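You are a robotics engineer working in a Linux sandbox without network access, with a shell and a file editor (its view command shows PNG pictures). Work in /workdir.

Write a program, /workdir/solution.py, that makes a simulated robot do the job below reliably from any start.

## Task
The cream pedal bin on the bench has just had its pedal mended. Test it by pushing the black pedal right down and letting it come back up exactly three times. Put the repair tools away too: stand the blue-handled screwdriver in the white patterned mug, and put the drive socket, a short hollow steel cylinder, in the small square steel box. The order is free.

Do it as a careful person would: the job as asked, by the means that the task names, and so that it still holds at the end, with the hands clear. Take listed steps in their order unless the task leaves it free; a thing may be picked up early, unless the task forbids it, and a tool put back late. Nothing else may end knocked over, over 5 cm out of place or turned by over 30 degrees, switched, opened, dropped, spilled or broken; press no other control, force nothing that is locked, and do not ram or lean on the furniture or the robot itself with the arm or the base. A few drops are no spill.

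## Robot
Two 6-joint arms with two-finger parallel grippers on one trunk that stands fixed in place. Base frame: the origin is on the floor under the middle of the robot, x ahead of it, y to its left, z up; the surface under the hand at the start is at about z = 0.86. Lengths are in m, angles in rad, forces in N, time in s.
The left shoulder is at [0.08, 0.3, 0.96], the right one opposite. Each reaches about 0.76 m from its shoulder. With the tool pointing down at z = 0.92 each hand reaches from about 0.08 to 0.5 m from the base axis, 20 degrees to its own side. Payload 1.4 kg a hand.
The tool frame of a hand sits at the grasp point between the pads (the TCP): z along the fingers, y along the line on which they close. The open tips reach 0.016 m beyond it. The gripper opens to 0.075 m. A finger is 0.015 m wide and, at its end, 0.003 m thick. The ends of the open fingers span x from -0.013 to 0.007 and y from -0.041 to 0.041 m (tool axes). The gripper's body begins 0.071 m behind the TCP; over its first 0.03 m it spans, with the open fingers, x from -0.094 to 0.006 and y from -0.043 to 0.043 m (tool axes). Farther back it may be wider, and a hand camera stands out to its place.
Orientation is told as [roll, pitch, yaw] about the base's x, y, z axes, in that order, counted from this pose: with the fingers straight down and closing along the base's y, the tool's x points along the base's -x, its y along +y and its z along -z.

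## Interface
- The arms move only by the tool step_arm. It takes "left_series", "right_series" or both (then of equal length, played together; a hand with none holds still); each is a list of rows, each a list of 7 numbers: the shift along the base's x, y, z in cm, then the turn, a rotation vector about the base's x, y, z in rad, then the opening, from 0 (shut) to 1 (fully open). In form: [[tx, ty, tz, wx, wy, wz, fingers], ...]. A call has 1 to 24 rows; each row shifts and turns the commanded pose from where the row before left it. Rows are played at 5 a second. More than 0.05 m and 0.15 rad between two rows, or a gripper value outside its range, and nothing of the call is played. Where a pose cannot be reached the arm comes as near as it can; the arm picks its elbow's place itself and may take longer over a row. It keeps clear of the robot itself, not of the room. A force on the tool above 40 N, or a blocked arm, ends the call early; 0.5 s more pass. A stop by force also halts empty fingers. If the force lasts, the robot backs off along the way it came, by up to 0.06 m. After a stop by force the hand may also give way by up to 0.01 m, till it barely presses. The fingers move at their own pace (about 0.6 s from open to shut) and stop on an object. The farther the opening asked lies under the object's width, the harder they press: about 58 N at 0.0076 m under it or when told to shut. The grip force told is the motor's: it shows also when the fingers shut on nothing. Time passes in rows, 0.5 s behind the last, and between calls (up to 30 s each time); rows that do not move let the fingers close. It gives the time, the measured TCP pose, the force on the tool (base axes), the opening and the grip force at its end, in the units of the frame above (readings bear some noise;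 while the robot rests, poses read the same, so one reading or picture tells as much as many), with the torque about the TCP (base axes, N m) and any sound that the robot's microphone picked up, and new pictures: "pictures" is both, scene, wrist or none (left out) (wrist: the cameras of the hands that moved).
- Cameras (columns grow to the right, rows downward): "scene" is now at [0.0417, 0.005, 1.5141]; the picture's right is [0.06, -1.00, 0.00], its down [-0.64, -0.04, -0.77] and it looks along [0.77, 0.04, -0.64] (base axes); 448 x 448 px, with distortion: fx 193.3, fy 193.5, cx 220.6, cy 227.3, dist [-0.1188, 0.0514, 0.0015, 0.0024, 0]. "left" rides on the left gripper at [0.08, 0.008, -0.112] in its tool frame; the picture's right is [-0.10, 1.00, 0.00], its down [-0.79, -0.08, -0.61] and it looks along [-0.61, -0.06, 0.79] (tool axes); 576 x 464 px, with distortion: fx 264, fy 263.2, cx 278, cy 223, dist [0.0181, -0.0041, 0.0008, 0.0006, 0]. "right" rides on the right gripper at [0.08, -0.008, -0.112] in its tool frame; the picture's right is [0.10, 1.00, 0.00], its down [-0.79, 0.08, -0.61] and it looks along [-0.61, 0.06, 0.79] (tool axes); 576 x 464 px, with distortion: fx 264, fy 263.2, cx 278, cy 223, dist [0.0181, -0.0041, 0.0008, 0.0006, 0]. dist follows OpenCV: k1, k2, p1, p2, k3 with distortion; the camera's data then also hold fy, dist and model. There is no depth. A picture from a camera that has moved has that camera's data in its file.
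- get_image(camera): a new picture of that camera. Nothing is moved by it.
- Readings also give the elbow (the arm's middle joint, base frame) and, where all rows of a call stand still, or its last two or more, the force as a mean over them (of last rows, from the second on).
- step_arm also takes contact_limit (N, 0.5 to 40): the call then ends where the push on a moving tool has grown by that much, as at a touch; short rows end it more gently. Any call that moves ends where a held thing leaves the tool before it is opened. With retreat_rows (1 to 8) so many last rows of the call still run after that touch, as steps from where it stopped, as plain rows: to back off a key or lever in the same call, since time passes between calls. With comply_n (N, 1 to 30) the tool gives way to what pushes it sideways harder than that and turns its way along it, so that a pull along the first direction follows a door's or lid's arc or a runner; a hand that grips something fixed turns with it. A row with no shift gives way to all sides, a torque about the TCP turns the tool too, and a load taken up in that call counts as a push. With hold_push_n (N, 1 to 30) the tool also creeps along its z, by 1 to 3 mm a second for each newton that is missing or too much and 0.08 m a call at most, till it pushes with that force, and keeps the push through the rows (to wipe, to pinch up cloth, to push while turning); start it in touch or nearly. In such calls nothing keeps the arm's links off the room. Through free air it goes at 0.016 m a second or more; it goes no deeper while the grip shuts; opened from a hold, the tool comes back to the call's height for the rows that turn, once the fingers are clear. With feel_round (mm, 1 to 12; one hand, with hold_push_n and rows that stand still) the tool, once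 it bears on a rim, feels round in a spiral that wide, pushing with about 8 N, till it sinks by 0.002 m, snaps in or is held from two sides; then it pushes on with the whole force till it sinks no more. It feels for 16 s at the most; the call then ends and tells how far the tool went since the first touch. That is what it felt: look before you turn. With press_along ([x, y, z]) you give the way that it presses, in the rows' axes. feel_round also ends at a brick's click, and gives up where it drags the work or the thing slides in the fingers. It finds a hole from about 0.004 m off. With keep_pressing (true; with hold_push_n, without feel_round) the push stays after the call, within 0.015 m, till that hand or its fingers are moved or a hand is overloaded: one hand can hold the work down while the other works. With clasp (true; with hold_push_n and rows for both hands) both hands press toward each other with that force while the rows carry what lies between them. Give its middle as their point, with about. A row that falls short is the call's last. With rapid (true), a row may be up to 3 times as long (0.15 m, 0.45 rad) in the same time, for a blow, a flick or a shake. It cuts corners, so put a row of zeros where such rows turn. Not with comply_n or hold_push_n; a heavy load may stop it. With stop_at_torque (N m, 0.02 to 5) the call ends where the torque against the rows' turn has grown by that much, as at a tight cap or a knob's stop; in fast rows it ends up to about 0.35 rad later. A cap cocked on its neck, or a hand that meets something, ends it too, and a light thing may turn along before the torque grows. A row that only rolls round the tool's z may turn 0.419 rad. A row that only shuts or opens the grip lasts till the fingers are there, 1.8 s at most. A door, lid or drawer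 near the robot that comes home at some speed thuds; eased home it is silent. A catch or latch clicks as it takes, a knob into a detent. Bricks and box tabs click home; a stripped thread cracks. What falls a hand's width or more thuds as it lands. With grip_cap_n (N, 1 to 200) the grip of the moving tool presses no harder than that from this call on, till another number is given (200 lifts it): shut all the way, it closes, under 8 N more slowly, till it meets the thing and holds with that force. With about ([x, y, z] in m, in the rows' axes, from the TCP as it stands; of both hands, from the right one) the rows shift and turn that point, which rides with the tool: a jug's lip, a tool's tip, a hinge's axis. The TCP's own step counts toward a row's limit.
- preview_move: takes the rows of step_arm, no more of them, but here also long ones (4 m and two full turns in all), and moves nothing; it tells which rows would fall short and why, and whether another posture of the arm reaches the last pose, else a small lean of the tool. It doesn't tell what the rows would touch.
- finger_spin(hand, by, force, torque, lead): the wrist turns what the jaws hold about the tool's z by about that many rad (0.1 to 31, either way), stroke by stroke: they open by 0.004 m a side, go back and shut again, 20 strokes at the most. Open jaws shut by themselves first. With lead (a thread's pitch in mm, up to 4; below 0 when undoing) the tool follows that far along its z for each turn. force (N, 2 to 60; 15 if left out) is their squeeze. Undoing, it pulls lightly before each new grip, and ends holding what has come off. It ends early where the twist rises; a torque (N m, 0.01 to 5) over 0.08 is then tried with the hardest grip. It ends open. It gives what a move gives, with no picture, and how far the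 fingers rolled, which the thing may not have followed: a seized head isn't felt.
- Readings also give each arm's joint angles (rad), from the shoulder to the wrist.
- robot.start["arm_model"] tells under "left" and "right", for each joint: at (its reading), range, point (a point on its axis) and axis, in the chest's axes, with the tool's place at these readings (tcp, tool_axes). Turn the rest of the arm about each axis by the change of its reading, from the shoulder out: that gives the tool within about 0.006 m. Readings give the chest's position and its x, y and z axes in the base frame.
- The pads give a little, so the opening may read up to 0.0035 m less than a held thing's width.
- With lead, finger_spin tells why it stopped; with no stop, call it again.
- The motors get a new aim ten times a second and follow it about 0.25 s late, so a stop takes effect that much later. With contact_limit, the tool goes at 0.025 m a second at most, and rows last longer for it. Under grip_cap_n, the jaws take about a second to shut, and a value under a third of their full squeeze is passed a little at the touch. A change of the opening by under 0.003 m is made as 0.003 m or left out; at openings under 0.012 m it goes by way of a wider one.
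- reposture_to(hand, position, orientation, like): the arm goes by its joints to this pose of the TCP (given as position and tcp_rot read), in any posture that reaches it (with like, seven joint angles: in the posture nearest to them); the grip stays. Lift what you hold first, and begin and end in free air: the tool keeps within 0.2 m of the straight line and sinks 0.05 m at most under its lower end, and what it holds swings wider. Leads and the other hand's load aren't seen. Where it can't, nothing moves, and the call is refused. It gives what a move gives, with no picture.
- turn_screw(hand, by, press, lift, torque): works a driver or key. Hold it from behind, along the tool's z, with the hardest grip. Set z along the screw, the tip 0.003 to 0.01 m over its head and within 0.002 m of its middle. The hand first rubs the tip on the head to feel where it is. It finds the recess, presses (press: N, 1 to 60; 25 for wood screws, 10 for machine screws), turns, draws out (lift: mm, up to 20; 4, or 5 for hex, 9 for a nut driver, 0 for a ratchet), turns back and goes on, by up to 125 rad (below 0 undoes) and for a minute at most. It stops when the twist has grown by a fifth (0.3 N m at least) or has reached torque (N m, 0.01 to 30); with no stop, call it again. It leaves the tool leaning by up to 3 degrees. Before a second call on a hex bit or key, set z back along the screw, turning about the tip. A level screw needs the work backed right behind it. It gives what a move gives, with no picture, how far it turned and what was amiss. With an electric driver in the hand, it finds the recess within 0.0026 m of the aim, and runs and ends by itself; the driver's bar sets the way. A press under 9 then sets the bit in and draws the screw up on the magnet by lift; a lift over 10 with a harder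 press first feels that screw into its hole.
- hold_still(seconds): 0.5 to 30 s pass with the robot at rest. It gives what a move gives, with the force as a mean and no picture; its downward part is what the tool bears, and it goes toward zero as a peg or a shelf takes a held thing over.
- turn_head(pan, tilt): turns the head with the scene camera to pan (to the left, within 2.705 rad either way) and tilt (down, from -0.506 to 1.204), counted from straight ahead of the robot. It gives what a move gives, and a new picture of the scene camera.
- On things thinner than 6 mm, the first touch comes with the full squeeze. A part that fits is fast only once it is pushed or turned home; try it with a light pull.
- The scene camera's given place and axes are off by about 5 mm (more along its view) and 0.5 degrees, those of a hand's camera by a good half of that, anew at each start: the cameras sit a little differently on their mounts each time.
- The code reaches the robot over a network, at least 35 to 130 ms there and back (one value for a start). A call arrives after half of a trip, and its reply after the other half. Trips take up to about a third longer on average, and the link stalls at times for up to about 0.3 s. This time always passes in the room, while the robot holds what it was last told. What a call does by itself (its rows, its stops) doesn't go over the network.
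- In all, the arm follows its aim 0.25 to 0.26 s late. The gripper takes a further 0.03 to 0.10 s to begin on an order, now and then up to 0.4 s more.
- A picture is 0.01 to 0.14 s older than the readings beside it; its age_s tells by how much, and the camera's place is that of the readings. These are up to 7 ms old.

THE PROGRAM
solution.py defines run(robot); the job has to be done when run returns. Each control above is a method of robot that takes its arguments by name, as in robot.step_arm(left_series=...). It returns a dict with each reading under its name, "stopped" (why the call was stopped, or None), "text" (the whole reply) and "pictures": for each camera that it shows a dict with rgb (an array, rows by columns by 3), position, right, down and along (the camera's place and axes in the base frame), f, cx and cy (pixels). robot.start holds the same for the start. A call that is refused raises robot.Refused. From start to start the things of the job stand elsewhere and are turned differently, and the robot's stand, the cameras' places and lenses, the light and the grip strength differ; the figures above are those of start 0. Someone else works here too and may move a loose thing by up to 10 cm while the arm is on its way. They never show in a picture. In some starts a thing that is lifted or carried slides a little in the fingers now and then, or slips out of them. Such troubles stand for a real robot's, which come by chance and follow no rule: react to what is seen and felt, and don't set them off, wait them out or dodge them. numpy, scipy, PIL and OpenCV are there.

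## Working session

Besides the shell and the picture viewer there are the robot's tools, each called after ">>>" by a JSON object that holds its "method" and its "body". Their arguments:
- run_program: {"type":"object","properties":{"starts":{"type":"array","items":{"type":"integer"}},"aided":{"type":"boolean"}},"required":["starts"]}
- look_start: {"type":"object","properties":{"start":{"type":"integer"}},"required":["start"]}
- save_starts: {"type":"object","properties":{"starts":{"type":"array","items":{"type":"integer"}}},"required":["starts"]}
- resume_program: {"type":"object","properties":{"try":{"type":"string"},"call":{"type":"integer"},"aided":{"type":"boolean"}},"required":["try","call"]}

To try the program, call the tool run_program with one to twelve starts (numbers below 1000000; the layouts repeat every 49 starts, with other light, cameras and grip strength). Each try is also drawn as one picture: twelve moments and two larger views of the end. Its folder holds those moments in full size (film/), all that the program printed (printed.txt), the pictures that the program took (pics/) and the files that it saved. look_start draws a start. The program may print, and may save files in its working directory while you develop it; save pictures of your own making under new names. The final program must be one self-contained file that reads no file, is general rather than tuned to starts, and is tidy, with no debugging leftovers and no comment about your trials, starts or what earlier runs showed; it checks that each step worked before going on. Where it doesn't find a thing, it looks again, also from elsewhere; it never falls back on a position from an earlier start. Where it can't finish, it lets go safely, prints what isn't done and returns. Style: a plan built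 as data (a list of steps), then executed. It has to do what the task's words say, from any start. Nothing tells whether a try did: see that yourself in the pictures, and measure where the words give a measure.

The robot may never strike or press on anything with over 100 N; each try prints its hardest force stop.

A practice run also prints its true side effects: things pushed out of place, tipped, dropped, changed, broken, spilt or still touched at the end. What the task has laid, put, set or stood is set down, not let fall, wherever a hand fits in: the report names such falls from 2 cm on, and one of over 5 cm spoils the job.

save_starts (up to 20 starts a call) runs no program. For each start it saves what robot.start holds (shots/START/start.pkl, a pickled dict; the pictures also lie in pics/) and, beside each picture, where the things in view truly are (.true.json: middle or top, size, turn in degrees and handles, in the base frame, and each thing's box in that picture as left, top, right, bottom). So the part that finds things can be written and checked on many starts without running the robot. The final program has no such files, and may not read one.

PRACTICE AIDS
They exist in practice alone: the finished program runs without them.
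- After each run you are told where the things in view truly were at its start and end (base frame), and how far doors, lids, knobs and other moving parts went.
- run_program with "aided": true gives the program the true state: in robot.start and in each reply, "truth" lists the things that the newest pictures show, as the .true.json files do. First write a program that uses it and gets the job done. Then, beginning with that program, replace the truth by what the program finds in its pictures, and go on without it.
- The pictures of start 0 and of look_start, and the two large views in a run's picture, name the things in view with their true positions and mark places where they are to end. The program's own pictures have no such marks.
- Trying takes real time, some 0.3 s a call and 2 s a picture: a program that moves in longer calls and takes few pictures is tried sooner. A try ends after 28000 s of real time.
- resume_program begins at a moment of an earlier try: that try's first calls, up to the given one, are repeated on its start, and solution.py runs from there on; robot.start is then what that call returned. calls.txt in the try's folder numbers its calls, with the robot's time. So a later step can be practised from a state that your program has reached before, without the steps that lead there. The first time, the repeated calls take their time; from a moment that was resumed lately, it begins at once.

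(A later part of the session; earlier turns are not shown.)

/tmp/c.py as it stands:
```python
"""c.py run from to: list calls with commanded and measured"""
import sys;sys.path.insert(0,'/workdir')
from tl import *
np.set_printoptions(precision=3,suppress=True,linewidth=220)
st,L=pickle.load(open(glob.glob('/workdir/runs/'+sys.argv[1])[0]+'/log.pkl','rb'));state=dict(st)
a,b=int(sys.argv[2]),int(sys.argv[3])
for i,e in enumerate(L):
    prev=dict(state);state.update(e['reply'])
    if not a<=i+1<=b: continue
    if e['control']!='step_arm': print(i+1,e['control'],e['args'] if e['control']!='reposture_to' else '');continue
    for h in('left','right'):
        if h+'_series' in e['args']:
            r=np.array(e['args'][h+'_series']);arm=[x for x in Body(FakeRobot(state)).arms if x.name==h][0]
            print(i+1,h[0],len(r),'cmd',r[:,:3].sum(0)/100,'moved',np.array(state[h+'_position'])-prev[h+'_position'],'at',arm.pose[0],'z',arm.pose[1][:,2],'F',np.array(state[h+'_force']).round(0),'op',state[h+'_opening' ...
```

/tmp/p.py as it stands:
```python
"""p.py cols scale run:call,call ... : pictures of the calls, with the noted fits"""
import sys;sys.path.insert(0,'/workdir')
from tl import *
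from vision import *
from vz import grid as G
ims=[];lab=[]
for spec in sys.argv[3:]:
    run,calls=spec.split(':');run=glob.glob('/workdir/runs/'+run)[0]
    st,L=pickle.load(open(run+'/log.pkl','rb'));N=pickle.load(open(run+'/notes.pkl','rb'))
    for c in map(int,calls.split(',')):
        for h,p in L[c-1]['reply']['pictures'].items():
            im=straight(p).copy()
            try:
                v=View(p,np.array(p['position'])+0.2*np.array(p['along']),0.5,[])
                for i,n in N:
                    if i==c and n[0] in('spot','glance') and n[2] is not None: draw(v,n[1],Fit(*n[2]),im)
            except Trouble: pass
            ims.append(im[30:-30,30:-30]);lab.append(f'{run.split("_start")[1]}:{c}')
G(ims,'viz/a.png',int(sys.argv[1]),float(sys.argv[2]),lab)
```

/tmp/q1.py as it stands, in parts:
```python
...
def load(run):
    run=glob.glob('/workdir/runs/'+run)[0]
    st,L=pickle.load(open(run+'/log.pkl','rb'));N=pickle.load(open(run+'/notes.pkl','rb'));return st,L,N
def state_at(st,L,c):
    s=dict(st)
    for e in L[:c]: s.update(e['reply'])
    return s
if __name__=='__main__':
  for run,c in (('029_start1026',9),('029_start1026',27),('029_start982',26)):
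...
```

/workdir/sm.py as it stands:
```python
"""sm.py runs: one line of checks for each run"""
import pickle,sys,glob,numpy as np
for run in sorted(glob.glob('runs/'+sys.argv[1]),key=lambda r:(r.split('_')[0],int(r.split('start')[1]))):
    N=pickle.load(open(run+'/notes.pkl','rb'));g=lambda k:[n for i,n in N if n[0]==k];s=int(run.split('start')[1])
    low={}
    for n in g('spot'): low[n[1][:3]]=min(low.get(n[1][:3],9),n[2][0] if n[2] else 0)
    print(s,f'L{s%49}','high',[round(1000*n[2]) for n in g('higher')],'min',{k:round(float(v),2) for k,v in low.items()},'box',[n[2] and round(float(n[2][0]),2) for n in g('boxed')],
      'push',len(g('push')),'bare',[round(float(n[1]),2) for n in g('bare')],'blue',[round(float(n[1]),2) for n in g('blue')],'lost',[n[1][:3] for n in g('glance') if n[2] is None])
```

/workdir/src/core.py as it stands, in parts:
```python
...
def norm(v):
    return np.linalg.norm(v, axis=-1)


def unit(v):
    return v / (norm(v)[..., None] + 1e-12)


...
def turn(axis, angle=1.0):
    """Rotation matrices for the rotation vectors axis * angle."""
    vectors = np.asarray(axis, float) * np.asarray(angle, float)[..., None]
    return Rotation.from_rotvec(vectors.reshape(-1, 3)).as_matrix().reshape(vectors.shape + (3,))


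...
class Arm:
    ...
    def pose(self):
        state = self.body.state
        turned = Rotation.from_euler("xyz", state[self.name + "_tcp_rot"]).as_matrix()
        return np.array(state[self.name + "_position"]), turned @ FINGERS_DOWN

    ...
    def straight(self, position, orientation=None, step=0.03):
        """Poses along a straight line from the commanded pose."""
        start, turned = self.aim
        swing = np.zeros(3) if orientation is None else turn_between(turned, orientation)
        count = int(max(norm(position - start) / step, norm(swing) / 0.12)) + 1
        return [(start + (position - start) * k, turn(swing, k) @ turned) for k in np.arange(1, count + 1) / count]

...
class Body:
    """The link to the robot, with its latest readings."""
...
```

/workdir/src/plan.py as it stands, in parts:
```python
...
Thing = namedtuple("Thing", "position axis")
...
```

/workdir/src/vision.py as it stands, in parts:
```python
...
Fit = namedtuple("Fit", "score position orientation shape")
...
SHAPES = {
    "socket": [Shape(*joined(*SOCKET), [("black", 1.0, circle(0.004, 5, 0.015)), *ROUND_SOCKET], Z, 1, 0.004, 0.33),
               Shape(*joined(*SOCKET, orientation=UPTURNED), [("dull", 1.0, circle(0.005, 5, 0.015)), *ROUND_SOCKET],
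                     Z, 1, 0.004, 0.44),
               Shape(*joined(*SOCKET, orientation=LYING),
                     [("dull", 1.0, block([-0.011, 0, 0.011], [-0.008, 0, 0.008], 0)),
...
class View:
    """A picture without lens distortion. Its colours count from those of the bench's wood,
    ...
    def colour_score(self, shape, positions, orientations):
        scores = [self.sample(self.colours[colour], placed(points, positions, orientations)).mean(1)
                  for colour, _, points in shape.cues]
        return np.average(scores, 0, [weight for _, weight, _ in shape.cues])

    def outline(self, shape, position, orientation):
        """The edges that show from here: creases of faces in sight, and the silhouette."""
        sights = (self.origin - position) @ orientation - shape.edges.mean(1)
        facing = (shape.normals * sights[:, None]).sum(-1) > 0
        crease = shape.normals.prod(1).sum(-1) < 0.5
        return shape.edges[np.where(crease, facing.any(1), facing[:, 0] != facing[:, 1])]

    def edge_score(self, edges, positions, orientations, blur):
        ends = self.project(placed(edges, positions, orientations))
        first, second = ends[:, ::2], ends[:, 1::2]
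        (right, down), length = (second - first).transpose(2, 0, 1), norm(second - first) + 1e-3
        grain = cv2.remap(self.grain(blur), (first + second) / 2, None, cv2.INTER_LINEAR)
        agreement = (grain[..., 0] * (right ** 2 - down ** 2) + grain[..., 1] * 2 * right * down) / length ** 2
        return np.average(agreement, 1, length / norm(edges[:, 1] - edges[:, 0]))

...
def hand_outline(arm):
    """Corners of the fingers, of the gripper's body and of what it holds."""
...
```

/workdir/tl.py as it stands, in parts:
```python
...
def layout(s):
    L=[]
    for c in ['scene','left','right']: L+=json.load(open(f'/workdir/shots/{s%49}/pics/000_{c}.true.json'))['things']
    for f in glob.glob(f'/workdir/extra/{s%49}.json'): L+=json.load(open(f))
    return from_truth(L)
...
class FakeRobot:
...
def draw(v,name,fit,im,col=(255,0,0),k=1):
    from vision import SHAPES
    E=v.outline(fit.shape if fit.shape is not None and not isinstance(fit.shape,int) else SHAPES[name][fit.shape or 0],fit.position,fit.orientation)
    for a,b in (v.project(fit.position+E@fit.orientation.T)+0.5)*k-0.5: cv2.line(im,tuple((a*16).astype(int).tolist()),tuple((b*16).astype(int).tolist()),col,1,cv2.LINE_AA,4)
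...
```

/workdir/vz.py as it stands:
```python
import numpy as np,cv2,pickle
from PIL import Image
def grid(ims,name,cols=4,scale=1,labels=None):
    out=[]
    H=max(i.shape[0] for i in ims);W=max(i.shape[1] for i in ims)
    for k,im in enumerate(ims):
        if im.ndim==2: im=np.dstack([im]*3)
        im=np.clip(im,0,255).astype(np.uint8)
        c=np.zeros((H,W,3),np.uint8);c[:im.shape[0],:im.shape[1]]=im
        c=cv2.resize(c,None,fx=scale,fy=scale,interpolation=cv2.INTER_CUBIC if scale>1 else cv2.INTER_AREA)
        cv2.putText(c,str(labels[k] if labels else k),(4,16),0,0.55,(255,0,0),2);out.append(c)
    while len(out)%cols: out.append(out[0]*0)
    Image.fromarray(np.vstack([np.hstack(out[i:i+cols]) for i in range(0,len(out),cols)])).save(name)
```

>>> {"method": "run_program", "body": {"starts": [995,997,998,1002,1003,1004,1005,1009,1010,1011,1014,1015]}}

```text
start 995: the program ran to its end; ended at 218 s after 156 calls; force stops 0; side effects: none; picture: runs/032_start995/film.png
truly, at the start (base frame, m): pedal middle [0.65, -0.081, 0.899], turned to -0.0 degrees (shut 0.0, open 6.0); 70 mm blue screwdriver middle [0.558, 0.104, 0.873], turned 16.0 degrees; site mug top [0.636, 0.25, 0.866], turned 13.0 degrees; 19 mm drive socket middle [0.538, -0.078, 0.875], turned -76.0 degrees; steel back box top [0.612, -0.352, 0.863], turned 6.0 degrees; steel back box middle [0.612, -0.352, 0.872], turned 6.0 degrees; patterned mug middle [0.654, 0.254, 0.913], turned 13.0 degrees; voltage pen middle [0.711, -0.419, 0.87], turned 85.0 degrees; voltage pen switch middle [0.706, -0.472, 0.884], turned to -0.0 degrees (shut 0.0, open 40.0); stud finder middle [0.56, 0.62, 0.874], turned -80.0 degrees
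truly, at the end (base frame, m): pedal middle [0.65, -0.081, 0.899], turned to -0.0 degrees (shut 0.0, open 6.0); 70 mm blue screwdriver middle [0.625, 0.256, 0.943], turned -30.0 degrees; site mug top [0.636, 0.25, 0.866], turned 13.0 degrees; 19 mm drive socket middle [0.609, -0.345, 0.879], turned -114.0 degrees; steel back box top [0.613, -0.348, 0.863], turned 6.0 degrees; stud finder middle [0.56, 0.62, 0.874], turned -80.0 degrees
truly, parts that move: pedal turns from 0 (shut) to 6 (open) degrees: -0 at the start, -0 to 6.5 on the way, -0 at the end; voltage pen switch turns from 0 (shut) to 40 (open) degrees: -0 at the start, -0 to -0 on the way, -0 at the end; pedal bin lid turns from 0 (shut) to 94 (open) degrees: -0 at the start, -0 to 28.4 on the way, -0 at the end; stud finder switch turns from 0 (shut) to 40 (open) degrees: -0 at the start, -0 to -0 on the way, -0 at the end
All done.

start 997: the program ran to its end; ended at 208 s after 156 calls; force stops 0; side effects: none; picture: runs/032_start997/film.png
truly, at the start (base frame, m): pedal middle [0.644, 0.15, 0.899], turned to -0.0 degrees (shut 0.0, open 6.0); 70 mm blue screwdriver middle [0.519, 0.317, 0.873], turned 169.0 degrees; site mug top [0.77, 0.364, 0.866], turned 61.0 degrees; 19 mm drive socket middle [0.567, 0.029, 0.875], turned 86.0 degrees; steel back box top [0.571, -0.13, 0.863], turned -30.0 degrees; steel back box middle [0.571, -0.13, 0.872], turned -30.0 degrees; voltage pen middle [0.705, -0.188, 0.87], turned 85.0 degrees; patterned mug middle [0.779, 0.38, 0.913], turned 61.0 degrees; pedal bin middle [0.794, 0.15, 1.032], turned -90.0 degrees
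truly, at the end (base frame, m): pedal middle [0.644, 0.15, 0.899], turned to -0.0 degrees (shut 0.0, open 6.0); 70 mm blue screwdriver middle [0.757, 0.364, 0.943], turned 14.0 degrees; site mug top [0.77, 0.364, 0.866], turned 61.0 degrees; 19 mm drive socket middle [0.577, -0.127, 0.879], turned 70.0 degrees; steel back box top [0.57, -0.129, 0.863], turned -30.0 degrees; stud finder middle [0.41, 0.77, 0.874], turned -80.0 degrees
truly, parts that move: pedal turns from 0 (shut) to 6 (open) degrees: -0 at the start, -0 to 6.5 on the way, -0 at the end; pedal bin lid turns from 0 (shut) to 94 (open) degrees: -0 at the start, -0 to 34.5 on the way, -0 at the end; voltage pen switch turns from 0 (shut) to 40 (open) degrees: -0 at the start, -0 to -0 on the way, -0 at the end; wall screw slides from 0 (shut) to 20 (open) mm: 0 at the start, 0 to 0 on the way, 0 at the end
All done.

start 998: the program ran to its end; ended at 191 s after 153 calls; force stops 0; side effects: none; picture: runs/032_start998/film.png
truly, at the start (base frame, m): pedal middle [0.645, 0.0, 0.899], turned to -0.0 degrees (shut 0.0, open 6.0); 70 mm blue screwdriver middle [0.497, 0.085, 0.873], turned 164.0 degrees; site mug top [0.58, 0.261, 0.866], turned 0.0 degrees; 19 mm drive socket middle [0.451, -0.211, 0.875], turned 80.0 degrees; steel back box top [0.544, -0.27, 0.863], turned -83.0 degrees; steel back box middle [0.544, -0.27, 0.872], turned -83.0 degrees; patterned mug middle [0.599, 0.261, 0.913], turned 0.0 degrees; voltage pen middle [0.706, -0.338, 0.87], turned 85.0 degrees
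truly, at the end (base frame, m): pedal middle [0.645, 0.0, 0.899], turned to -0.0 degrees (shut 0.0, open 6.0); 70 mm blue screwdriver middle [0.592, 0.264, 0.943], turned -170.0 degrees; 19 mm drive socket middle [0.55, -0.276, 0.879], turned 71.0 degrees; steel back box top [0.544, -0.27, 0.863], turned -83.0 degrees; stud finder switch middle [0.458, 0.62, 0.893], turned to -0.0 degrees (shut 0.0, open 40.0); stud finder middle [0.46, 0.62, 0.874], turned -80.0 degrees
truly, parts that move: pedal turns from 0 (shut) to 6 (open) degrees: -0 at the start, -0 to 6.5 on the way, -0 at the end; stud finder switch turns from 0 (shut) to 40 (open) degrees: -0 at the start, -0 to -0 on the way, -0 at the end; voltage pen switch turns from 0 (shut) to 40 (open) degrees: -0 at the start, -0 to -0 on the way, -0 at the end; pedal bin lid turns from 0 (shut) to 94 (open) degrees: -0 at the start, -0 to 31.9 on the way, -0 at the end; wall screw slides from 0 (shut) to 20 (open) mm: 0 at the start, 0 to 0 on the way, 0 at the end
All done.

start 1002: the program ran to its end; ended at 171 s after 125 calls; force stops 0; side effects: none; picture: runs/032_start1002/film.png
truly, at the start (base frame, m): pedal middle [0.55, 0.089, 0.899], turned to -0.0 degrees (shut 0.0, open 6.0); 70 mm blue screwdriver middle [0.451, 0.249, 0.873], turned 82.0 degrees; 19 mm drive socket middle [0.378, 0.05, 0.875], turned -136.0 degrees; steel back box top [0.469, -0.038, 0.863], turned 73.0 degrees; voltage pen middle [0.611, -0.249, 0.87], turned 85.0 degrees; patterned mug middle [0.62, 0.345, 0.913], turned 129.0 degrees; steel back box middle [0.469, -0.038, 0.872], turned 73.0 degrees; pedal bin middle [0.7, 0.089, 1.032], turned -90.0 degrees
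truly, at the end (base frame, m): pedal middle [0.55, 0.089, 0.899], turned to -0.0 degrees (shut 0.0, open 6.0); 70 mm blue screwdriver middle [0.62, 0.335, 0.951], turned -6.0 degrees; 19 mm drive socket middle [0.472, -0.04, 0.879], turned -152.0 degrees; steel back box top [0.469, -0.038, 0.863], turned 73.0 degrees; stud finder middle [0.46, 0.57, 0.874], turned -80.0 degrees; extractor nozzle middle [0.401, 0.877, 0.889], turned 1.0 degrees; laser stand crank middle [0.528, 0.87, 1.023], turned to -0.0 degrees (shut 0.0, open 1080.0); laser switch middle [0.531, 0.87, 1.138], turned to -0.0 degrees (shut 0.0, open 40.0)
truly, parts that move: pedal turns from 0 (shut) to 6 (open) degrees: -0 at the start, -0 to 6.5 on the way, -0 at the end; laser stand crank turns from 0 (shut) to 1080 (open) degrees: -0 at the start, -0 to -0 on the way, -0 at the end; laser switch turns from 0 (shut) to 40 (open) degrees: -0 at the start, -0 to -0 on the way, -0 at the end; pedal bin lid turns from 0 (shut) to 94 (open) degrees: -0 at the start, -0 to 33.5 on the way, -0 at the end; stud finder switch turns from 0 (shut) to 40 (open) degrees: -0 at the start, -0 to -0 on the way, -0 at the end; wall screw slides from 0 (shut) to 20 (open) mm: 0 at the start, 0 to 0 on the way, 0 at the end
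All done.

start 1003: the program ran to its end; ended at 168 s after 125 calls; force stops 0; side effects: none; picture: runs/032_start1003/film.png
truly, at the start (base frame, m): pedal middle [0.6, -0.122, 0.899], turned to -0.0 degrees (shut 0.0, open 6.0); 70 mm blue screwdriver middle [0.426, 0.097, 0.873], turned 73.0 degrees; 19 mm drive socket middle [0.428, -0.177, 0.875], turned -52.0 degrees; steel back box top [0.465, -0.33, 0.863], turned -23.0 degrees; steel back box middle [0.465, -0.33, 0.872], turned -23.0 degrees; patterned mug middle [0.602, 0.174, 0.913], turned -20.0 degrees; stud finder middle [0.51, 0.57, 0.874], turned -80.0 degrees; voltage pen middle [0.661, -0.46, 0.87], turned 85.0 degrees; voltage pen switch middle [0.656, -0.513, 0.884], turned to -0.0 degrees (shut 0.0, open 40.0)
truly, at the end (base frame, m): pedal middle [0.6, -0.122, 0.899], turned to -0.0 degrees (shut 0.0, open 6.0); 70 mm blue screwdriver middle [0.573, 0.186, 0.943], turned -34.0 degrees; 19 mm drive socket middle [0.465, -0.327, 0.879], turned -53.0 degrees; steel back box top [0.464, -0.328, 0.863], turned -23.0 degrees; stud finder switch middle [0.508, 0.57, 0.893], turned to -0.0 degrees (shut 0.0, open 40.0); stud finder middle [0.51, 0.57, 0.874], turned -80.0 degrees; steel back box middle [0.464, -0.328, 0.872], turned -23.0 degrees
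truly, parts that move: pedal turns from 0 (shut) to 6 (open) degrees: -0 at the start, -0 to 6.5 on the way, -0 at the end; voltage pen switch turns from 0 (shut) to 40 (open) degrees: -0 at the start, -0 to -0 on the way, -0 at the end; stud finder switch turns from 0 (shut) to 40 (open) degrees: -0 at the start, -0 to -0 on the way, -0 at the end; pedal bin lid turns from 0 (shut) to 94 (open) degrees: -0 at the start, -0 to 23.1 on the way, -0 at the end
All done.

start 1004: the program ran to its end; ended at 172 s after 128 calls; force stops 0; side effects: none; picture: runs/032_start1004/film.png
truly, at the start (base frame, m): pedal middle [0.631, 0.05, 0.899], turned to -0.0 degrees (shut 0.0, open 6.0); 70 mm blue screwdriver middle [0.453, 0.176, 0.873], turned -104.0 degrees; 19 mm drive socket middle [0.414, -0.039, 0.875], turned -145.0 degrees; steel back box top [0.611, -0.228, 0.863], turned 11.0 degrees; steel back box middle [0.611, -0.228, 0.872], turned 11.0 degrees; patterned mug middle [0.654, 0.262, 0.913], turned 112.0 degrees; voltage pen middle [0.692, -0.288, 0.87], turned 85.0 degrees
truly, at the end (base frame, m): pedal middle [0.631, 0.05, 0.899], turned to -0.0 degrees (shut 0.0, open 6.0); 70 mm blue screwdriver middle [0.664, 0.245, 0.951], turned -165.0 degrees; 19 mm drive socket middle [0.616, -0.228, 0.879], turned -169.0 degrees; steel back box top [0.611, -0.228, 0.863], turned 11.0 degrees; stud finder middle [0.41, 0.67, 0.874], turned -80.0 degrees
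truly, parts that move: pedal turns from 0 (shut) to 6 (open) degrees: -0 at the start, -0 to 6.5 on the way, -0 at the end; stud finder switch turns from 0 (shut) to 40 (open) degrees: -0 at the start, -0 to -0 on the way, -0 at the end; pedal bin lid turns from 0 (shut) to 94 (open) degrees: -0 at the start, -0 to 17.8 on the way, -0 at the end; voltage pen switch turns from 0 (shut) to 40 (open) degrees: -0 at the start, -0 to -0 on the way, -0 at the end; wall screw slides from 0 (shut) to 20 (open) mm: 0 at the start, 0 to 0 on the way, 0 at the end
All done.

start 1005: the program ran to its end; ended at 177 s after 132 calls; force stops 0; side effects: none; picture: runs/032_start1005/film.png
truly, at the start (base frame, m): pedal middle [0.663, -0.05, 0.899], turned to -0.0 degrees (shut 0.0, open 6.0); 70 mm blue screwdriver middle [0.453, 0.272, 0.873], turned -58.0 degrees; site mug top [0.671, 0.342, 0.866], turned 10.0 degrees; 19 mm drive socket middle [0.581, -0.072, 0.875], turned 3.0 degrees; steel back box top [0.691, -0.237, 0.863], turned 1.0 degrees; steel back box middle [0.691, -0.237, 0.872], turned 1.0 degrees; voltage pen middle [0.724, -0.388, 0.87], turned 85.0 degrees; stud finder middle [0.51, 0.57, 0.874], turned -80.0 degrees; patterned mug middle [0.689, 0.345, 0.913], turned 10.0 degrees
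truly, at the end (base frame, m): pedal middle [0.663, -0.05, 0.899], turned to -0.0 degrees (shut 0.0, open 6.0); 70 mm blue screwdriver middle [0.658, 0.343, 0.942], turned 4.0 degrees; site mug top [0.671, 0.342, 0.866], turned 10.0 degrees; 19 mm drive socket middle [0.702, -0.239, 0.879], turned -12.0 degrees; steel back box top [0.691, -0.237, 0.863], turned 1.0 degrees; stud finder middle [0.51, 0.57, 0.874], turned -80.0 degrees; extractor nozzle middle [0.451, 0.877, 0.889], turned 1.0 degrees
truly, parts that move: pedal turns from 0 (shut) to 6 (open) degrees: -0 at the start, -0 to 6.5 on the way, -0 at the end; pedal bin lid turns from 0 (shut) to 94 (open) degrees: -0 at the start, -0 to 32.3 on the way, -0 at the end; stud finder switch turns from 0 (shut) to 40 (open) degrees: -0 at the start, -0 to -0 on the way, -0 at the end; wall screw slides from 0 (shut) to 20 (open) mm: 0 at the start, 0 to 0 on the way, 0 at the end
All done.

start 1009: the program ran to its end; ended at 176 s after 131 calls; force stops 0; side effects: none; picture: runs/032_start1009/film.png
truly, at the start (base frame, m): pedal middle [0.672, 0.0, 0.899], turned to -0.0 degrees (shut 0.0, open 6.0); 70 mm blue screwdriver middle [0.416, 0.196, 0.873], turned -75.0 degrees; site mug top [0.761, 0.289, 0.866], turned -137.0 degrees; 19 mm drive socket middle [0.556, -0.061, 0.875], turned 57.0 degrees; steel back box top [0.628, -0.237, 0.863], turned 83.0 degrees; steel back box middle [0.628, -0.237, 0.872], turned 83.0 degrees; voltage pen middle [0.733, -0.338, 0.87], turned 85.0 degrees; patterned mug middle [0.747, 0.276, 0.913], turned -137.0 degrees
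truly, at the end (base frame, m): pedal middle [0.672, 0.0, 0.899], turned to -0.0 degrees (shut 0.0, open 6.0); 70 mm blue screwdriver middle [0.747, 0.288, 0.943], turned -22.0 degrees; site mug top [0.761, 0.289, 0.866], turned -137.0 degrees; 19 mm drive socket middle [0.631, -0.235, 0.879], turned 45.0 degrees; steel back box top [0.628, -0.236, 0.863], turned 83.0 degrees; stud finder middle [0.46, 0.62, 0.874], turned -80.0 degrees; extractor nozzle middle [0.401, 0.927, 0.889], turned 1.0 degrees
truly, parts that move: pedal turns from 0 (shut) to 6 (open) degrees: -0 at the start, -0 to 6.5 on the way, -0 at the end; pedal bin lid turns from 0 (shut) to 94 (open) degrees: -0 at the start, -0 to 41.4 on the way, -0 at the end; voltage pen switch turns from 0 (shut) to 40 (open) degrees: -0 at the start, -0 to -0 on the way, -0 at the end; wall screw slides from 0 (shut) to 20 (open) mm: 0 at the start, 0 to 0 on the way, 0 at the end
All done.

start 1010: the program ran to its end; ended at 165 s after 127 calls; force stops 0; side effects: none; picture: runs/032_start1010/film.png
truly, at the start (base frame, m): pedal middle [0.559, 0.05, 0.899], turned to -0.0 degrees (shut 0.0, open 6.0); 70 mm blue screwdriver middle [0.448, 0.214, 0.873], turned -142.0 degrees; 19 mm drive socket middle [0.424, -0.037, 0.875], turned 86.0 degrees; steel back box top [0.512, -0.151, 0.863], turned -24.0 degrees; steel back box middle [0.512, -0.151, 0.872], turned -24.0 degrees; voltage pen middle [0.62, -0.288, 0.87], turned 85.0 degrees; patterned mug middle [0.697, 0.277, 0.913], turned 18.0 degrees; pedal bin middle [0.709, 0.05, 1.032], turned -90.0 degrees
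truly, at the end (base frame, m): pedal middle [0.559, 0.05, 0.899], turned to -0.0 degrees (shut 0.0, open 6.0); 70 mm blue screwdriver middle [0.666, 0.271, 0.943], turned 26.0 degrees; site mug top [0.679, 0.271, 0.866], turned 18.0 degrees; 19 mm drive socket middle [0.513, -0.146, 0.879], turned 75.0 degrees; steel back box top [0.512, -0.151, 0.863], turned -25.0 degrees; stud finder middle [0.41, 0.67, 0.874], turned -80.0 degrees
truly, parts that move: pedal turns from 0 (shut) to 6 (open) degrees: -0 at the start, -0 to 6.5 on the way, -0 at the end; pedal bin lid turns from 0 (shut) to 94 (open) degrees: -0 at the start, -0 to 12.3 on the way, -0 at the end; stud finder switch turns from 0 (shut) to 40 (open) degrees: -0 at the start, -0 to -0 on the way, -0 at the end; voltage pen switch turns from 0 (shut) to 40 (open) degrees: -0 at the start, -0 to -0 on the way, -0 at the end; wall screw slides from 0 (shut) to 20 (open) mm: 0 at the start, 0 to 0 on the way, 0 at the end
All done.

start 1011: the program ran to its end; ended at 222 s after 155 calls; force stops 0; side effects: none; picture: runs/032_start1011/film.png
truly, at the start (base frame, m): pedal middle [0.6, -0.028, 0.899], turned to -0.0 degrees (shut 0.0, open 6.0); 70 mm blue screwdriver middle [0.468, 0.279, 0.873], turned -14.0 degrees; 19 mm drive socket middle [0.545, -0.066, 0.875], turned 63.0 degrees; steel back box middle [0.538, -0.366, 0.872], turned -43.0 degrees; patterned mug middle [0.53, 0.15, 0.913], turned 117.0 degrees; stud finder middle [0.51, 0.52, 0.874], turned -80.0 degrees; voltage pen middle [0.661, -0.366, 0.87], turned 85.0 degrees; pedal bin middle [0.75, -0.028, 1.032], turned -90.0 degrees
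truly, at the end (base frame, m): pedal middle [0.6, -0.028, 0.899], turned to -0.0 degrees (shut 0.0, open 6.0); 70 mm blue screwdriver middle [0.525, 0.137, 0.943], turned 6.0 degrees; 19 mm drive socket middle [0.537, -0.365, 0.879], turned 38.0 degrees; steel back box top [0.538, -0.366, 0.863], turned -43.0 degrees; stud finder middle [0.51, 0.52, 0.874], turned -80.0 degrees; extractor nozzle middle [0.451, 0.827, 0.889], turned 1.0 degrees; steel back box middle [0.538, -0.366, 0.872], turned -43.0 degrees
truly, parts that move: pedal turns from 0 (shut) to 6 (open) degrees: -0 at the start, -0 to 6.5 on the way, -0 at the end; pedal bin lid turns from 0 (shut) to 94 (open) degrees: -0 at the start, -0 to 23 on the way, -0 at the end; voltage pen switch turns from 0 (shut) to 40 (open) degrees: -0 at the start, -0 to -0 on the way, -0 at the end; stud finder switch turns from 0 (shut) to 40 (open) degrees: -0 at the start, -0 to -0 on the way, -0 at the end; laser stand crank turns from 0 (shut) to 1080 (open) degrees: -0 at the start, -0 to -0 on the way, -0 at the end
All done.

start 1014: the program ran to its end; ended at 166 s after 128 calls; force stops 0; side effects: none; picture: runs/032_start1014/film.png
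truly, at the start (base frame, m): pedal middle [0.527, -0.05, 0.899], turned to -0.0 degrees (shut 0.0, open 6.0); 70 mm blue screwdriver middle [0.457, 0.072, 0.873], turned -90.0 degrees; site mug top [0.584, 0.306, 0.866], turned 66.0 degrees; 19 mm drive socket middle [0.425, -0.127, 0.875], turned 61.0 degrees; steel back box top [0.487, -0.249, 0.863], turned 92.0 degrees; steel back box middle [0.487, -0.249, 0.872], turned 92.0 degrees; patterned mug middle [0.591, 0.323, 0.913], turned 66.0 degrees; voltage pen middle [0.588, -0.388, 0.87], turned 85.0 degrees; stud finder middle [0.51, 0.57, 0.874], turned -80.0 degrees; pedal bin middle [0.677, -0.05, 1.032], turned -90.0 degrees
truly, at the end (base frame, m): pedal middle [0.527, -0.05, 0.899], turned to -0.0 degrees (shut 0.0, open 6.0); 70 mm blue screwdriver middle [0.594, 0.298, 0.942], turned 129.0 degrees; 19 mm drive socket middle [0.488, -0.252, 0.879], turned 77.0 degrees; steel back box top [0.489, -0.251, 0.863], turned 93.0 degrees; stud finder switch middle [0.508, 0.57, 0.893], turned to -0.0 degrees (shut 0.0, open 40.0); stud finder middle [0.51, 0.57, 0.874], turned -80.0 degrees; voltage pen middle [0.588, -0.388, 0.87], turned 85.0 degrees
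truly, parts that move: pedal turns from 0 (shut) to 6 (open) degrees: -0 at the start, -0 to 6.5 on the way, -0 at the end; stud finder switch turns from 0 (shut) to 40 (open) degrees: -0 at the start, -0 to -0 on the way, -0 at the end; pedal bin lid turns from 0 (shut) to 94 (open) degrees: -0 at the start, -0 to 27.7 on the way, -0 at the end
All done.

start 1015: the program ran to its end; ended at 168 s after 127 calls; force stops 0; side effects: none; picture: runs/032_start1015/film.png
truly, at the start (base frame, m): pedal middle [0.677, -0.05, 0.899], turned to -0.0 degrees (shut 0.0, open 6.0); 70 mm blue screwdriver middle [0.597, 0.3, 0.873], turned 67.0 degrees; site mug top [0.776, 0.296, 0.866], turned -3.0 degrees; 19 mm drive socket middle [0.447, -0.073, 0.875], turned -62.0 degrees; steel back box top [0.666, -0.24, 0.863], turned 33.0 degrees; steel back box middle [0.666, -0.24, 0.872], turned 33.0 degrees; stud finder middle [0.51, 0.57, 0.874], turned -80.0 degrees; voltage pen middle [0.738, -0.388, 0.87], turned 85.0 degrees; voltage pen switch middle [0.733, -0.441, 0.884], turned to -0.0 degrees (shut 0.0, open 40.0); patterned mug middle [0.795, 0.295, 0.913], turned -3.0 degrees
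truly, at the end (base frame, m): pedal middle [0.677, -0.05, 0.899], turned to -0.0 degrees (shut 0.0, open 6.0); 70 mm blue screwdriver middle [0.765, 0.29, 0.943], turned 18.0 degrees; site mug top [0.776, 0.296, 0.866], turned -3.0 degrees; 19 mm drive socket middle [0.667, -0.238, 0.879], turned -107.0 degrees; steel back box top [0.667, -0.24, 0.863], turned 33.0 degrees; stud finder middle [0.51, 0.57, 0.874], turned -80.0 degrees; extractor nozzle middle [0.451, 0.877, 0.889], turned 1.0 degrees
truly, parts that move: pedal turns from 0 (shut) to 6 (open) degrees: -0 at the start, -0 to 6.5 on the way, -0 at the end; voltage pen switch turns from 0 (shut) to 40 (open) degrees: -0 at the start, -0 to -0 on the way, -0 at the end; stud finder switch turns from 0 (shut) to 40 (open) degrees: -0 at the start, -0 to -0 on the way, -0 at the end; pedal bin lid turns from 0 (shut) to 94 (open) degrees: -0 at the start, -0 to 24.3 on the way, -0 at the end; wall screw slides from 0 (shut) to 20 (open) mm: 0 at the start, 0 to 0 on the way, 0 at the end
All done.
```

```bash
cd /workdir && export OMP_NUM_THREADS=1 && cat > /tmp/dist.py <<'EOF'
import sys;sys.path.insert(0,'/tmp')
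from q1 import *
for run in sorted(sum([glob.glob('/workdir/runs/'+p) for p in sys.argv[1:]],[])):
    st,L,N=load(run.split('/')[-1]);last={};o=[];held=None
    for i,n in N:
        if n[0]=='grasp': last.pop(n[1],None)
        if n[0] in('glance','spot') and n[2]:
            p=n[2][1]
            if n[1] in last and norm((p-last[n[1]])[:2])>(0.02 if n[0]=='glance' else 0.03): o.append((i,n[0],n[1],round(1000*norm((p-last[n[1]])[:2]))))
            if n[0]=='glance': last[n[1]]=p
    S=dict(st);prev={}
    for k,e in enumerate(L):
        S.update(e['reply'])
        if e['control']=='step_arm':
            for h in('left','right'):
                if h+'_series' in e['args']:
                    g=e['args'][h+'_series'][-1][6];op=S[h+'_opening']
                    if g==0 and prev.get(h,(1,0))[0]==0 and prev[h][1]>0.012 and abs(op-prev[h][1])>0.001: o.append((k+1,'grip',prev[h][1],op))
                    prev[h]=(g,op)
    if o: print(run.split('/')[-1],o)
EOF
python /tmp/dist.py '029*' '03*'; python sm.py '032*'
```

```text
029_start1026 [(19, 'spot', 'socket', 59), (38, 'spot', 'socket', 60), (206, 'glance', 'screwdriver', 62)]
029_start996 [(174, 'spot', 'mug', 61), (144, 'grip', 0.0269, 0.0257), (210, 'grip', 0.0281, 0.0271)]
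031_start983 [(108, 'spot', 'mug', 31)]
031_start984 [(137, 'grip', 0.0281, 0.0269), (142, 'grip', 0.0269, 0.0246)]
031_start995 [(7, 'spot', 'socket', 34), (13, 'spot', 'socket', 33), (23, 'spot', 'socket', 37), (29, 'spot', 'socket', 35), (39, 'spot', 'socket', 37), (47, 'spot', 'socket', 34), (59, 'spot', 'socket', 33), (67, 'spot', 'socket', 33), (78, 'spot', 'socket', 35), (86, 'spot', 'socket', 34)]
031_start997 [(131, 'spot', 'mug', 32), (133, 'spot', 'mug', 32), (171, 'spot', 'mug', 30), (208, 'spot', 'mug', 31), (210, 'spot', 'mug', 31), (248, 'spot', 'mug', 31), (250, 'spot', 'mug', 31)]
032_start1004 [(105, 'grip', 0.0282, 0.0262)]
032_start1005 [(111, 'grip', 0.0278, 0.0243)]
032_start997 [(134, 'spot', 'mug', 31), (136, 'spot', 'mug', 30)]
995 L15 high [4, -1, 0] min {'soc': 0.48, 'box': 0.4, 'ped': 0.42, 'scr': 0.65, 'mug': 0.32} box [0.58] push 3 bare [0.0] blue [0.19] lost ['box', 'box']
997 L17 high [3, 3, 1] min {'soc': 0.58, 'box': 0.31, 'ped': 0.43, 'scr': 0.44, 'mug': 0.47} box [0.55] push 3 bare [0.0] blue [0.19] lost []
998 L18 high [6, -2, 1] min {'soc': 0.56, 'box': 0.3, 'ped': 0.32, 'scr': 0.45, 'mug': 0.31} box [0.59] push 3 bare [0.0] blue [0.13] lost ['mug']
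1002 L22 high [4, 5] min {'soc': 0.56, 'box': 0.33, 'ped': 0.38, 'scr': 0.55, 'mug': 0.31} box [0.65] push 3 bare [0.0] blue [0.17] lost []
1003 L23 high [5, -8] min {'soc': 0.58, 'box': 0.31, 'ped': 0.33, 'scr': 0.53, 'mug': 0.45} box [0.61] push 3 bare [0.0] blue [0.24] lost []
1004 L24 high [1, -2] min {'soc': 0.51, 'box': 0.38, 'ped': 0.38, 'scr': 0.58, 'mug': 0.35} box [0.63] push 3 bare [0.0] blue [0.14] lost []
1005 L25 high [3, 0] min {'soc': 0.59, 'box': 0.24, 'ped': 0.36, 'scr': 0.74, 'mug': 0.38} box [0.61] push 3 bare [0.0] blue [0.19] lost []
1009 L29 high [5, -3] min {'soc': 0.51, 'box': 0.32, 'ped': 0.37, 'scr': 0.64, 'mug': 0.51} box [0.61] push 3 bare [0.0] blue [0.15] lost []
1010 L30 high [-1, 1] min {'soc': 0.54, 'box': 0.35, 'ped': 0.36, 'scr': 0.43, 'mug': 0.38} box [0.62] push 3 bare [0.0] blue [0.19] lost []
1011 L31 high [-2, 0, 2] min {'soc': 0.54, 'box': 0.36, 'ped': 0.21, 'scr': 0.63, 'mug': 0.26} box [0.67] push 3 bare [0.0] blue [0.17] lost []
1014 L34 high [2, 1] min {'soc': 0.56, 'box': 0.29, 'ped': 0.24, 'scr': 0.69, 'mug': 0.46} box [0.61] push 3 bare [0.0] blue [0.16] lost []
1015 L35 high [2, -3] min {'soc': 0.57, 'box': 0.34, 'ped': 0.42, 'scr': 0.69, 'mug': 0.47} box [0.62] push 3 bare [0.0] blue [0.18] lost []
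```

```bash
cd /workdir && export OMP_NUM_THREADS=1 && for r in 031_start984:133:147 032_start1004:100:112 032_start1005:104:116; do IFS=: read a b c <<< $r; python /tmp/c.py $a $b $c | sed 's/moved.*op/op/' | cut -c1-70 | tr '\n' ';'; echo; done
```

```text
133 l 2 cmd [0. 0. 0.] op 0.0281  ;134 get_image {'camera': 'left'};135 l 4 cmd [0.   0.   0.05] op 0.0281  ;136 get_image {'camera': 'scene'};137 l 24 cmd [0.215 0.037 0.138] op 0.0269  ;138 l 8 cmd [0.079 0.02  0.02 ] op 0.0269  ;139 get_image {'camera': 'left'};140 l 2 cmd [-0.021  0.005 -0.   ] op 0.0269  ;141 get_image {'camera': 'left'};142 l 14 cmd [ 0.002 -0.047  0.095] op 0.0246  ;143 l 3 cmd [ 0.007 -0.001 -0.035] op 0.0246  ;144 get_image {'camera': 'scene'};145 l 4 cmd [ 0.003 -0.    -0.03 ] op 0.0246  ;146 l 4 cmd [ 0.003 -0.    -0.03 ] op 0.0246  ;147 l 4 cmd [ 0.003 -0.    -0.03 ] op 0.0246  ;
100 l 1 cmd [0.    0.    0.007] op 0.0499  ;101 l 2 cmd [0. 0. 0.] op 0.0282  ;102 get_image {'camera': 'left'};103 l 4 cmd [0.   0.   0.05] op 0.0282  ;104 get_image {'camera': 'scene'};105 l 24 cmd [0.138 0.079 0.19 ] op 0.0262  ;106 l 5 cmd [ 0.047 -0.015 -0.024] op 0.0262  ;107 get_image {'camera': 'left'};108 l 24 cmd [-0.032 -0.091  0.022] op 0.0262  ;109 l 2 cmd [-0.005 -0.003 -0.026] op 0.0262  ;110 get_image {'camera': 'left'};111 l 14 cmd [0.037 0.041 0.085] op 0.0262  ;112 l 2 cmd [ 0.002  0.002 -0.019] op 0.0262  ;
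104 l 2 cmd [ 0.     0.    -0.006] op 0.0501  ;105 l 1 cmd [0.    0.    0.011] op 0.0499  ;106 l 2 cmd [0. 0. 0.] op 0.0278  ;107 get_image {'camera': 'left'};108 l 4 cmd [0.   0.   0.05] op 0.0278  ;109 get_image {'camera': 'scene'};110 l 24 cmd [0.12  0.052 0.219] op 0.0278  ;111 l 10 cmd [ 0.101  0.03  -0.049] op 0.0243  ;112 get_image {'camera': 'left'};113 l 20 cmd [-0.018 -0.156 -0.034] op 0.0243  ;114 get_image {'camera': 'left'};115 l 11 cmd [0.04  0.095 0.102] op 0.0243  ;116 l 3 cmd [ 0.004  0.003 -0.028] op 0.0243  ;
```

```bash
cd /workdir && export OMP_NUM_THREADS=1 && python /tmp/p.py 3 0.9 '031_start984:134,139,141' '032_start1004:102,107,110' '032_start1005:107,112,114'
```

```text
(no output)
```

View /workdir/viz/a.png

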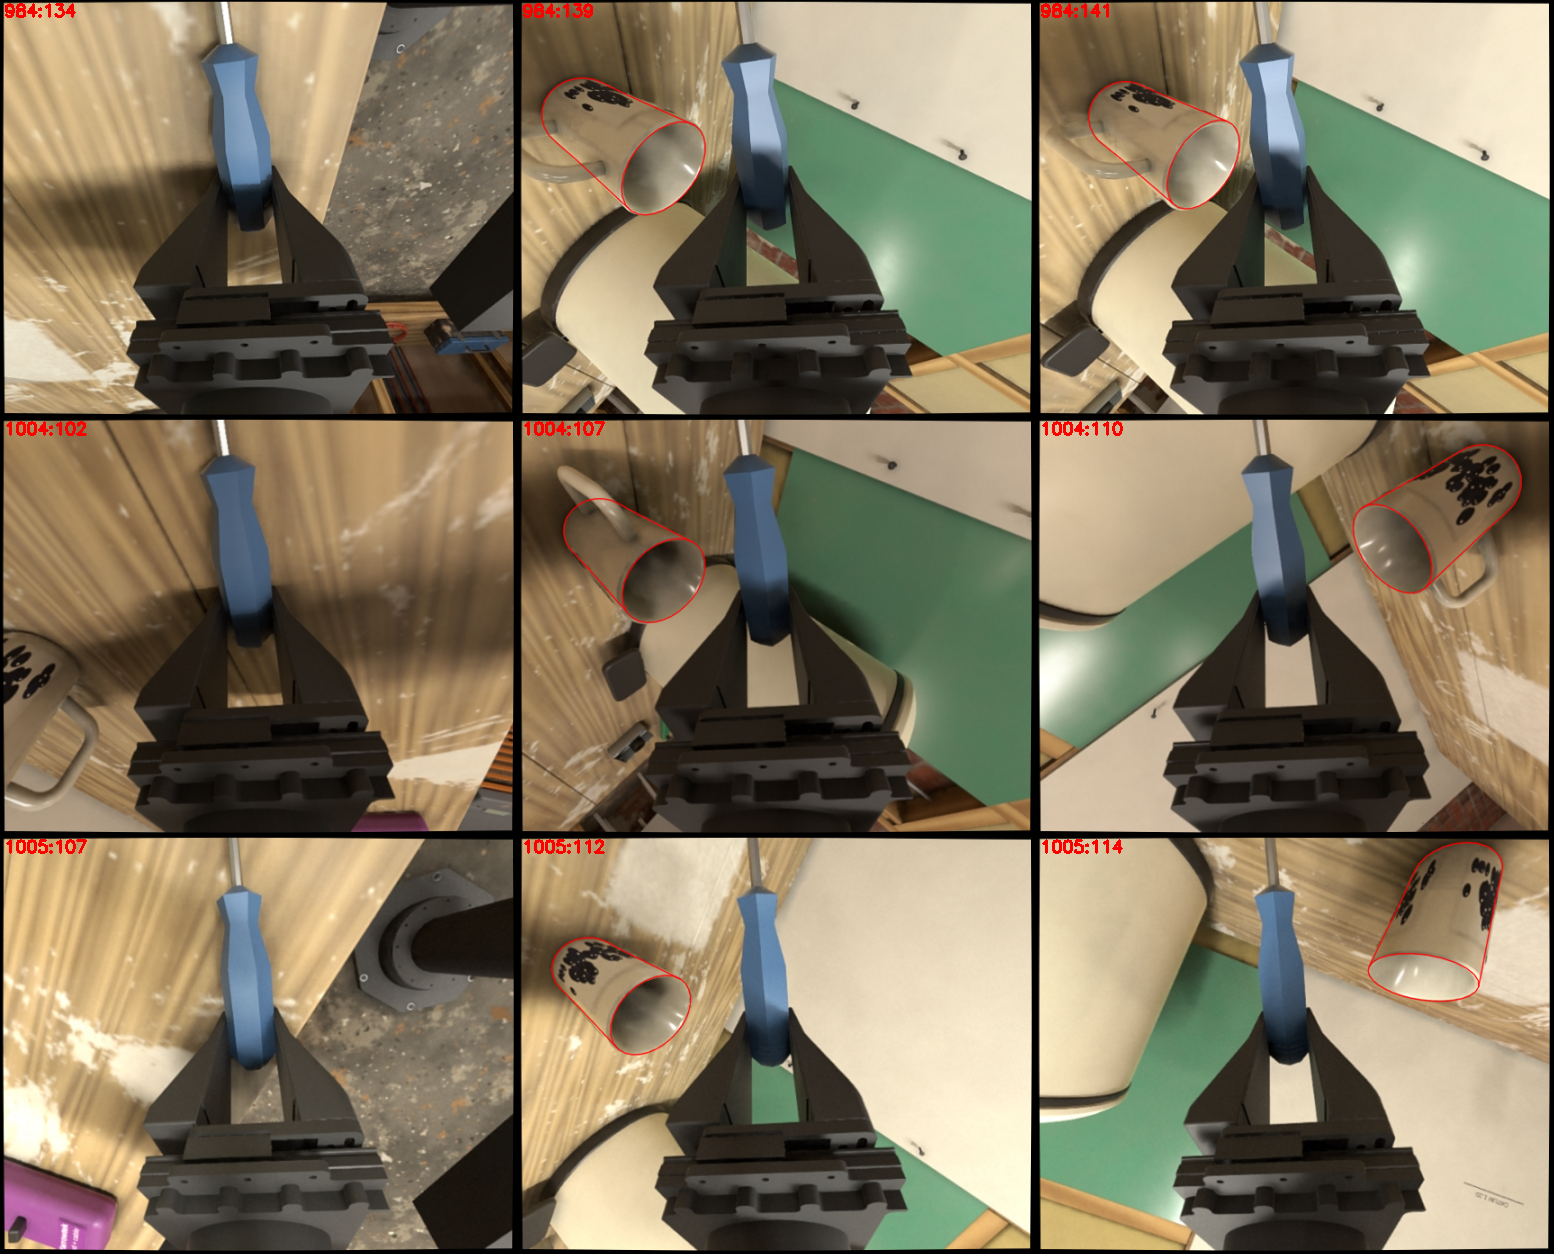

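```bash
cd /workdir && export OMP_NUM_THREADS=1 && cat > /tmp/dist2.py <<'EOF'
import sys;sys.path.insert(0,'/tmp')
from q1 import *
n_=0
for run in sorted(sum([glob.glob('/workdir/runs/'+p) for p in sys.argv[1:]],[])):
    try: N=pickle.load(open(run+'/notes.pkl','rb'))
    except: continue
    T=layout(int(run.split('start')[1]));o=[];n_+=1
    for name in T:
        g=[n[2][1] for i,n in N if n[0]=='glance' and n[1]==name and len(n)>2 and n[2]][:1]
        if g and norm((g[0]-T[name].position)[:2])>0.025: o.append((name,g[0]-T[name].position))
    if o: print(run.split('/')[-1],o)
print(n_)
EOF
python /tmp/dist2.py '02*' '03*'
```

```text
021_start44 [('socket', array([ 0.279, -0.498,  0.001])), ('box', array([-0.152,  0.623, -0.   ]))]
025_start0 [('mug', array([ 0.033,  0.011, -0.   ]))]
026_start0 [('mug', array([ 0.035,  0.012, -0.   ]))]
027_start17 [('mug', array([ 0.024,  0.021, -0.   ]))]
030_start1006 [('mug', array([ 0.021,  0.02 , -0.   ]))]
030_start986 [('mug', array([ 0.024,  0.009, -0.   ]))]
031_start997 [('mug', array([ 0.021,  0.021, -0.   ]))]
032_start997 [('mug', array([ 0.021,  0.021, -0.   ]))]
89
```

```bash
cd /workdir && export OMP_NUM_THREADS=1 OPENBLAS_NUM_THREADS=1 && cat > /tmp/ih.py <<'EOF'
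import sys;sys.path.insert(0,'/tmp')
from q1 import *
def items():
    out=[]
    for run in sorted(glob.glob('/workdir/runs/03*')+glob.glob('/workdir/runs/029*')):
        st,L,N=load(run.split('/')[-1])
        m=[i for i,n in N if n[0]=='choice' and n[1]=='mug'][:1]
        if not m: continue
        i,g=[(i,n) for i,n in N if n[0]=='grasp' and i<m[0]][-1];hold=Thing(g[5][0]*[1,0,1],unit(g[5][1]*[1,0,1]))
        calls=[i+2]+[k for k,n in N if n[0]=='spot' and n[1]=='mug' and i<k<=m[0]][-2:]
        pics=[]
        for c in calls:
            (h,p),=L[c-1]['reply']['pictures'].items();pics.append((h,p,{k:v for k,v in state_at(st,L,c).items() if k!='pictures'}))
        out.append((run.split('/')[-1],hold,pics))
    return out
if __name__=='__main__': pickle.dump(items(),open('/tmp/ih.pkl','wb'))
EOF
python /tmp/ih.py && cat > /tmp/ih2.py <<'EOF'
import sys;sys.path.insert(0,'/tmp')
from q1 import *
from multiprocessing import Pool
from vz import grid as G
np.set_printoptions(precision=1,suppress=True,linewidth=220)
sh=SHAPES['screwdriver'][0];HELD=sh._replace(cues=sh.cues[:1])
def poses(arm,hold,P):
    p,R=arm.pose;base=np.arctan2(hold.axis[2],hold.axis[0])
    return p+(hold.position+P[:,:3])@R.T, R@turn(-Y,base+P[:,3])
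def measure(v,arm,hold,shape=HELD,seed=np.zeros(4)):
    random=np.random.default_rng(0);doubt=np.array([0.02,0.004,0.01,0.3]);scatter=np.diag(np.square([0.008,0.002,0.006,0.15]));middle=seed
    for blur in (4,4,3,3,3,2,2,2,1.4,1.4,1.4,1,1,1,1):
        S=np.vstack([middle,random.multivariate_normal(middle,scatter,150)]);P,O=poses(arm,hold,S)
        sharp=v.edge_score(v.outline(shape,P[0],O[0]),P,O,blur);col=v.colour_score(shape,P,O)
        best=np.argsort(0.004*np.square(S/doubt).sum(1)-sharp-0.5*col)[:15]
        scatter=0.3*scatter+0.7*(S[best]-middle).T@(S[best]-middle)/len(best);middle=S[best].mean(0)
    return middle,sharp[best[0]],Fit(0,P[best[0]],O[best[0]],shape)
def one(item):
    tag,hold,pics=item;o=[];ims=[]
    for h,p,st in pics:
        arm=[a for a in Body(FakeRobot(st)).arms if a.name==h][0]
        v=View(p,arm.pose[0],0.2,hand_outline(arm));m,s,f=measure(v,arm,hold)
        o.append([*(m[:3]*1000),np.degrees(m[3]),100*s,1000*arm.opening]);im=straight(p).copy();draw(v,'',f,im);ims.append(im[30:330,220:400])
    return tag,o,ims
if __name__=='__main__':
    cv2.setNumThreads(0);R=Pool(2).map(one,pickle.load(open('/tmp/ih.pkl','rb')))
    A=np.array([r[1] for r in R]);print(A.mean(0));print(A.std(0));print('diff',(A[:,1:]-A[:,:1]).std(0))
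    print(A[:,:,3].T)
    G([im for r in R[:9] for im in r[2]],'/workdir/viz/a.png',9,0.95,[r[0][-4:] for r in R[:9] for im in r[2]])
EOF
python /tmp/ih2.py
```

```text
[[ 0.5 -0.7  8.3 14.  40.4 27.9]
 [-0.  -0.4  6.5 12.5 44.6 27.6]
 [-0.9 -0.8  7.2 10.2 44.3 27.6]]
[[ 4.   1.6  7.3 12.1  5.3  0.8]
 [ 5.   2.2  7.4 11.3  5.8  1. ]
 [ 4.7  2.   6.6  9.2  6.3  1. ]]
diff [[ 3.4  1.9  8.1 13.8  4.2  0.6]
 [ 3.8  1.6  9.  12.8  4.8  0.6]]
[[ 4.6  0.2 17.2 10.1 22.9 15.6  8.3 -7.4 27.1 23.1 -7.2 31.   1.6 11.2 29.   0.7 10.  -8.1 35.2  3.  28.7  2.9 28.1 -5.2 17.2 28.5 29.3 20.5 22.8 11.5 28.4  1.4 19.3  6.3 18.6 19.2 30.8 10.5 14.2  3.6 10.7 26.6  0.4]
 [ 0.8 34.6  3.6 20.8  6.8 11.7  3.   0.2 34.5 22.3 18.9  3.7  5.   4.7 31.7  4.   7.8  0.7  6.1  3.4 26.4 10.4  4.8 -0.4  0.2 41.9  3.   3.  20.3  5.  26.2 30.6 25.8  5.9  9.5 20.7  8.6 18.1 13.2 14.5  1.4 21.5  1.7]
 [ 0.1 -0.  -1.6 30.8  7.5  2.5  8.4  6.2 34.1 22.1  6.7  3.8  4.2  4.5 20.8 11.4  9.8  0.9  6.1  1.6 18.6  6.1  4.7  0.3 -1.  22.5  3.9  2.5 11.1  5.1 23.6 30.6 11.9  4.4 10.2 20.   9.8  2.4 13.  14.5  3.7 22.1 16.7]]
```

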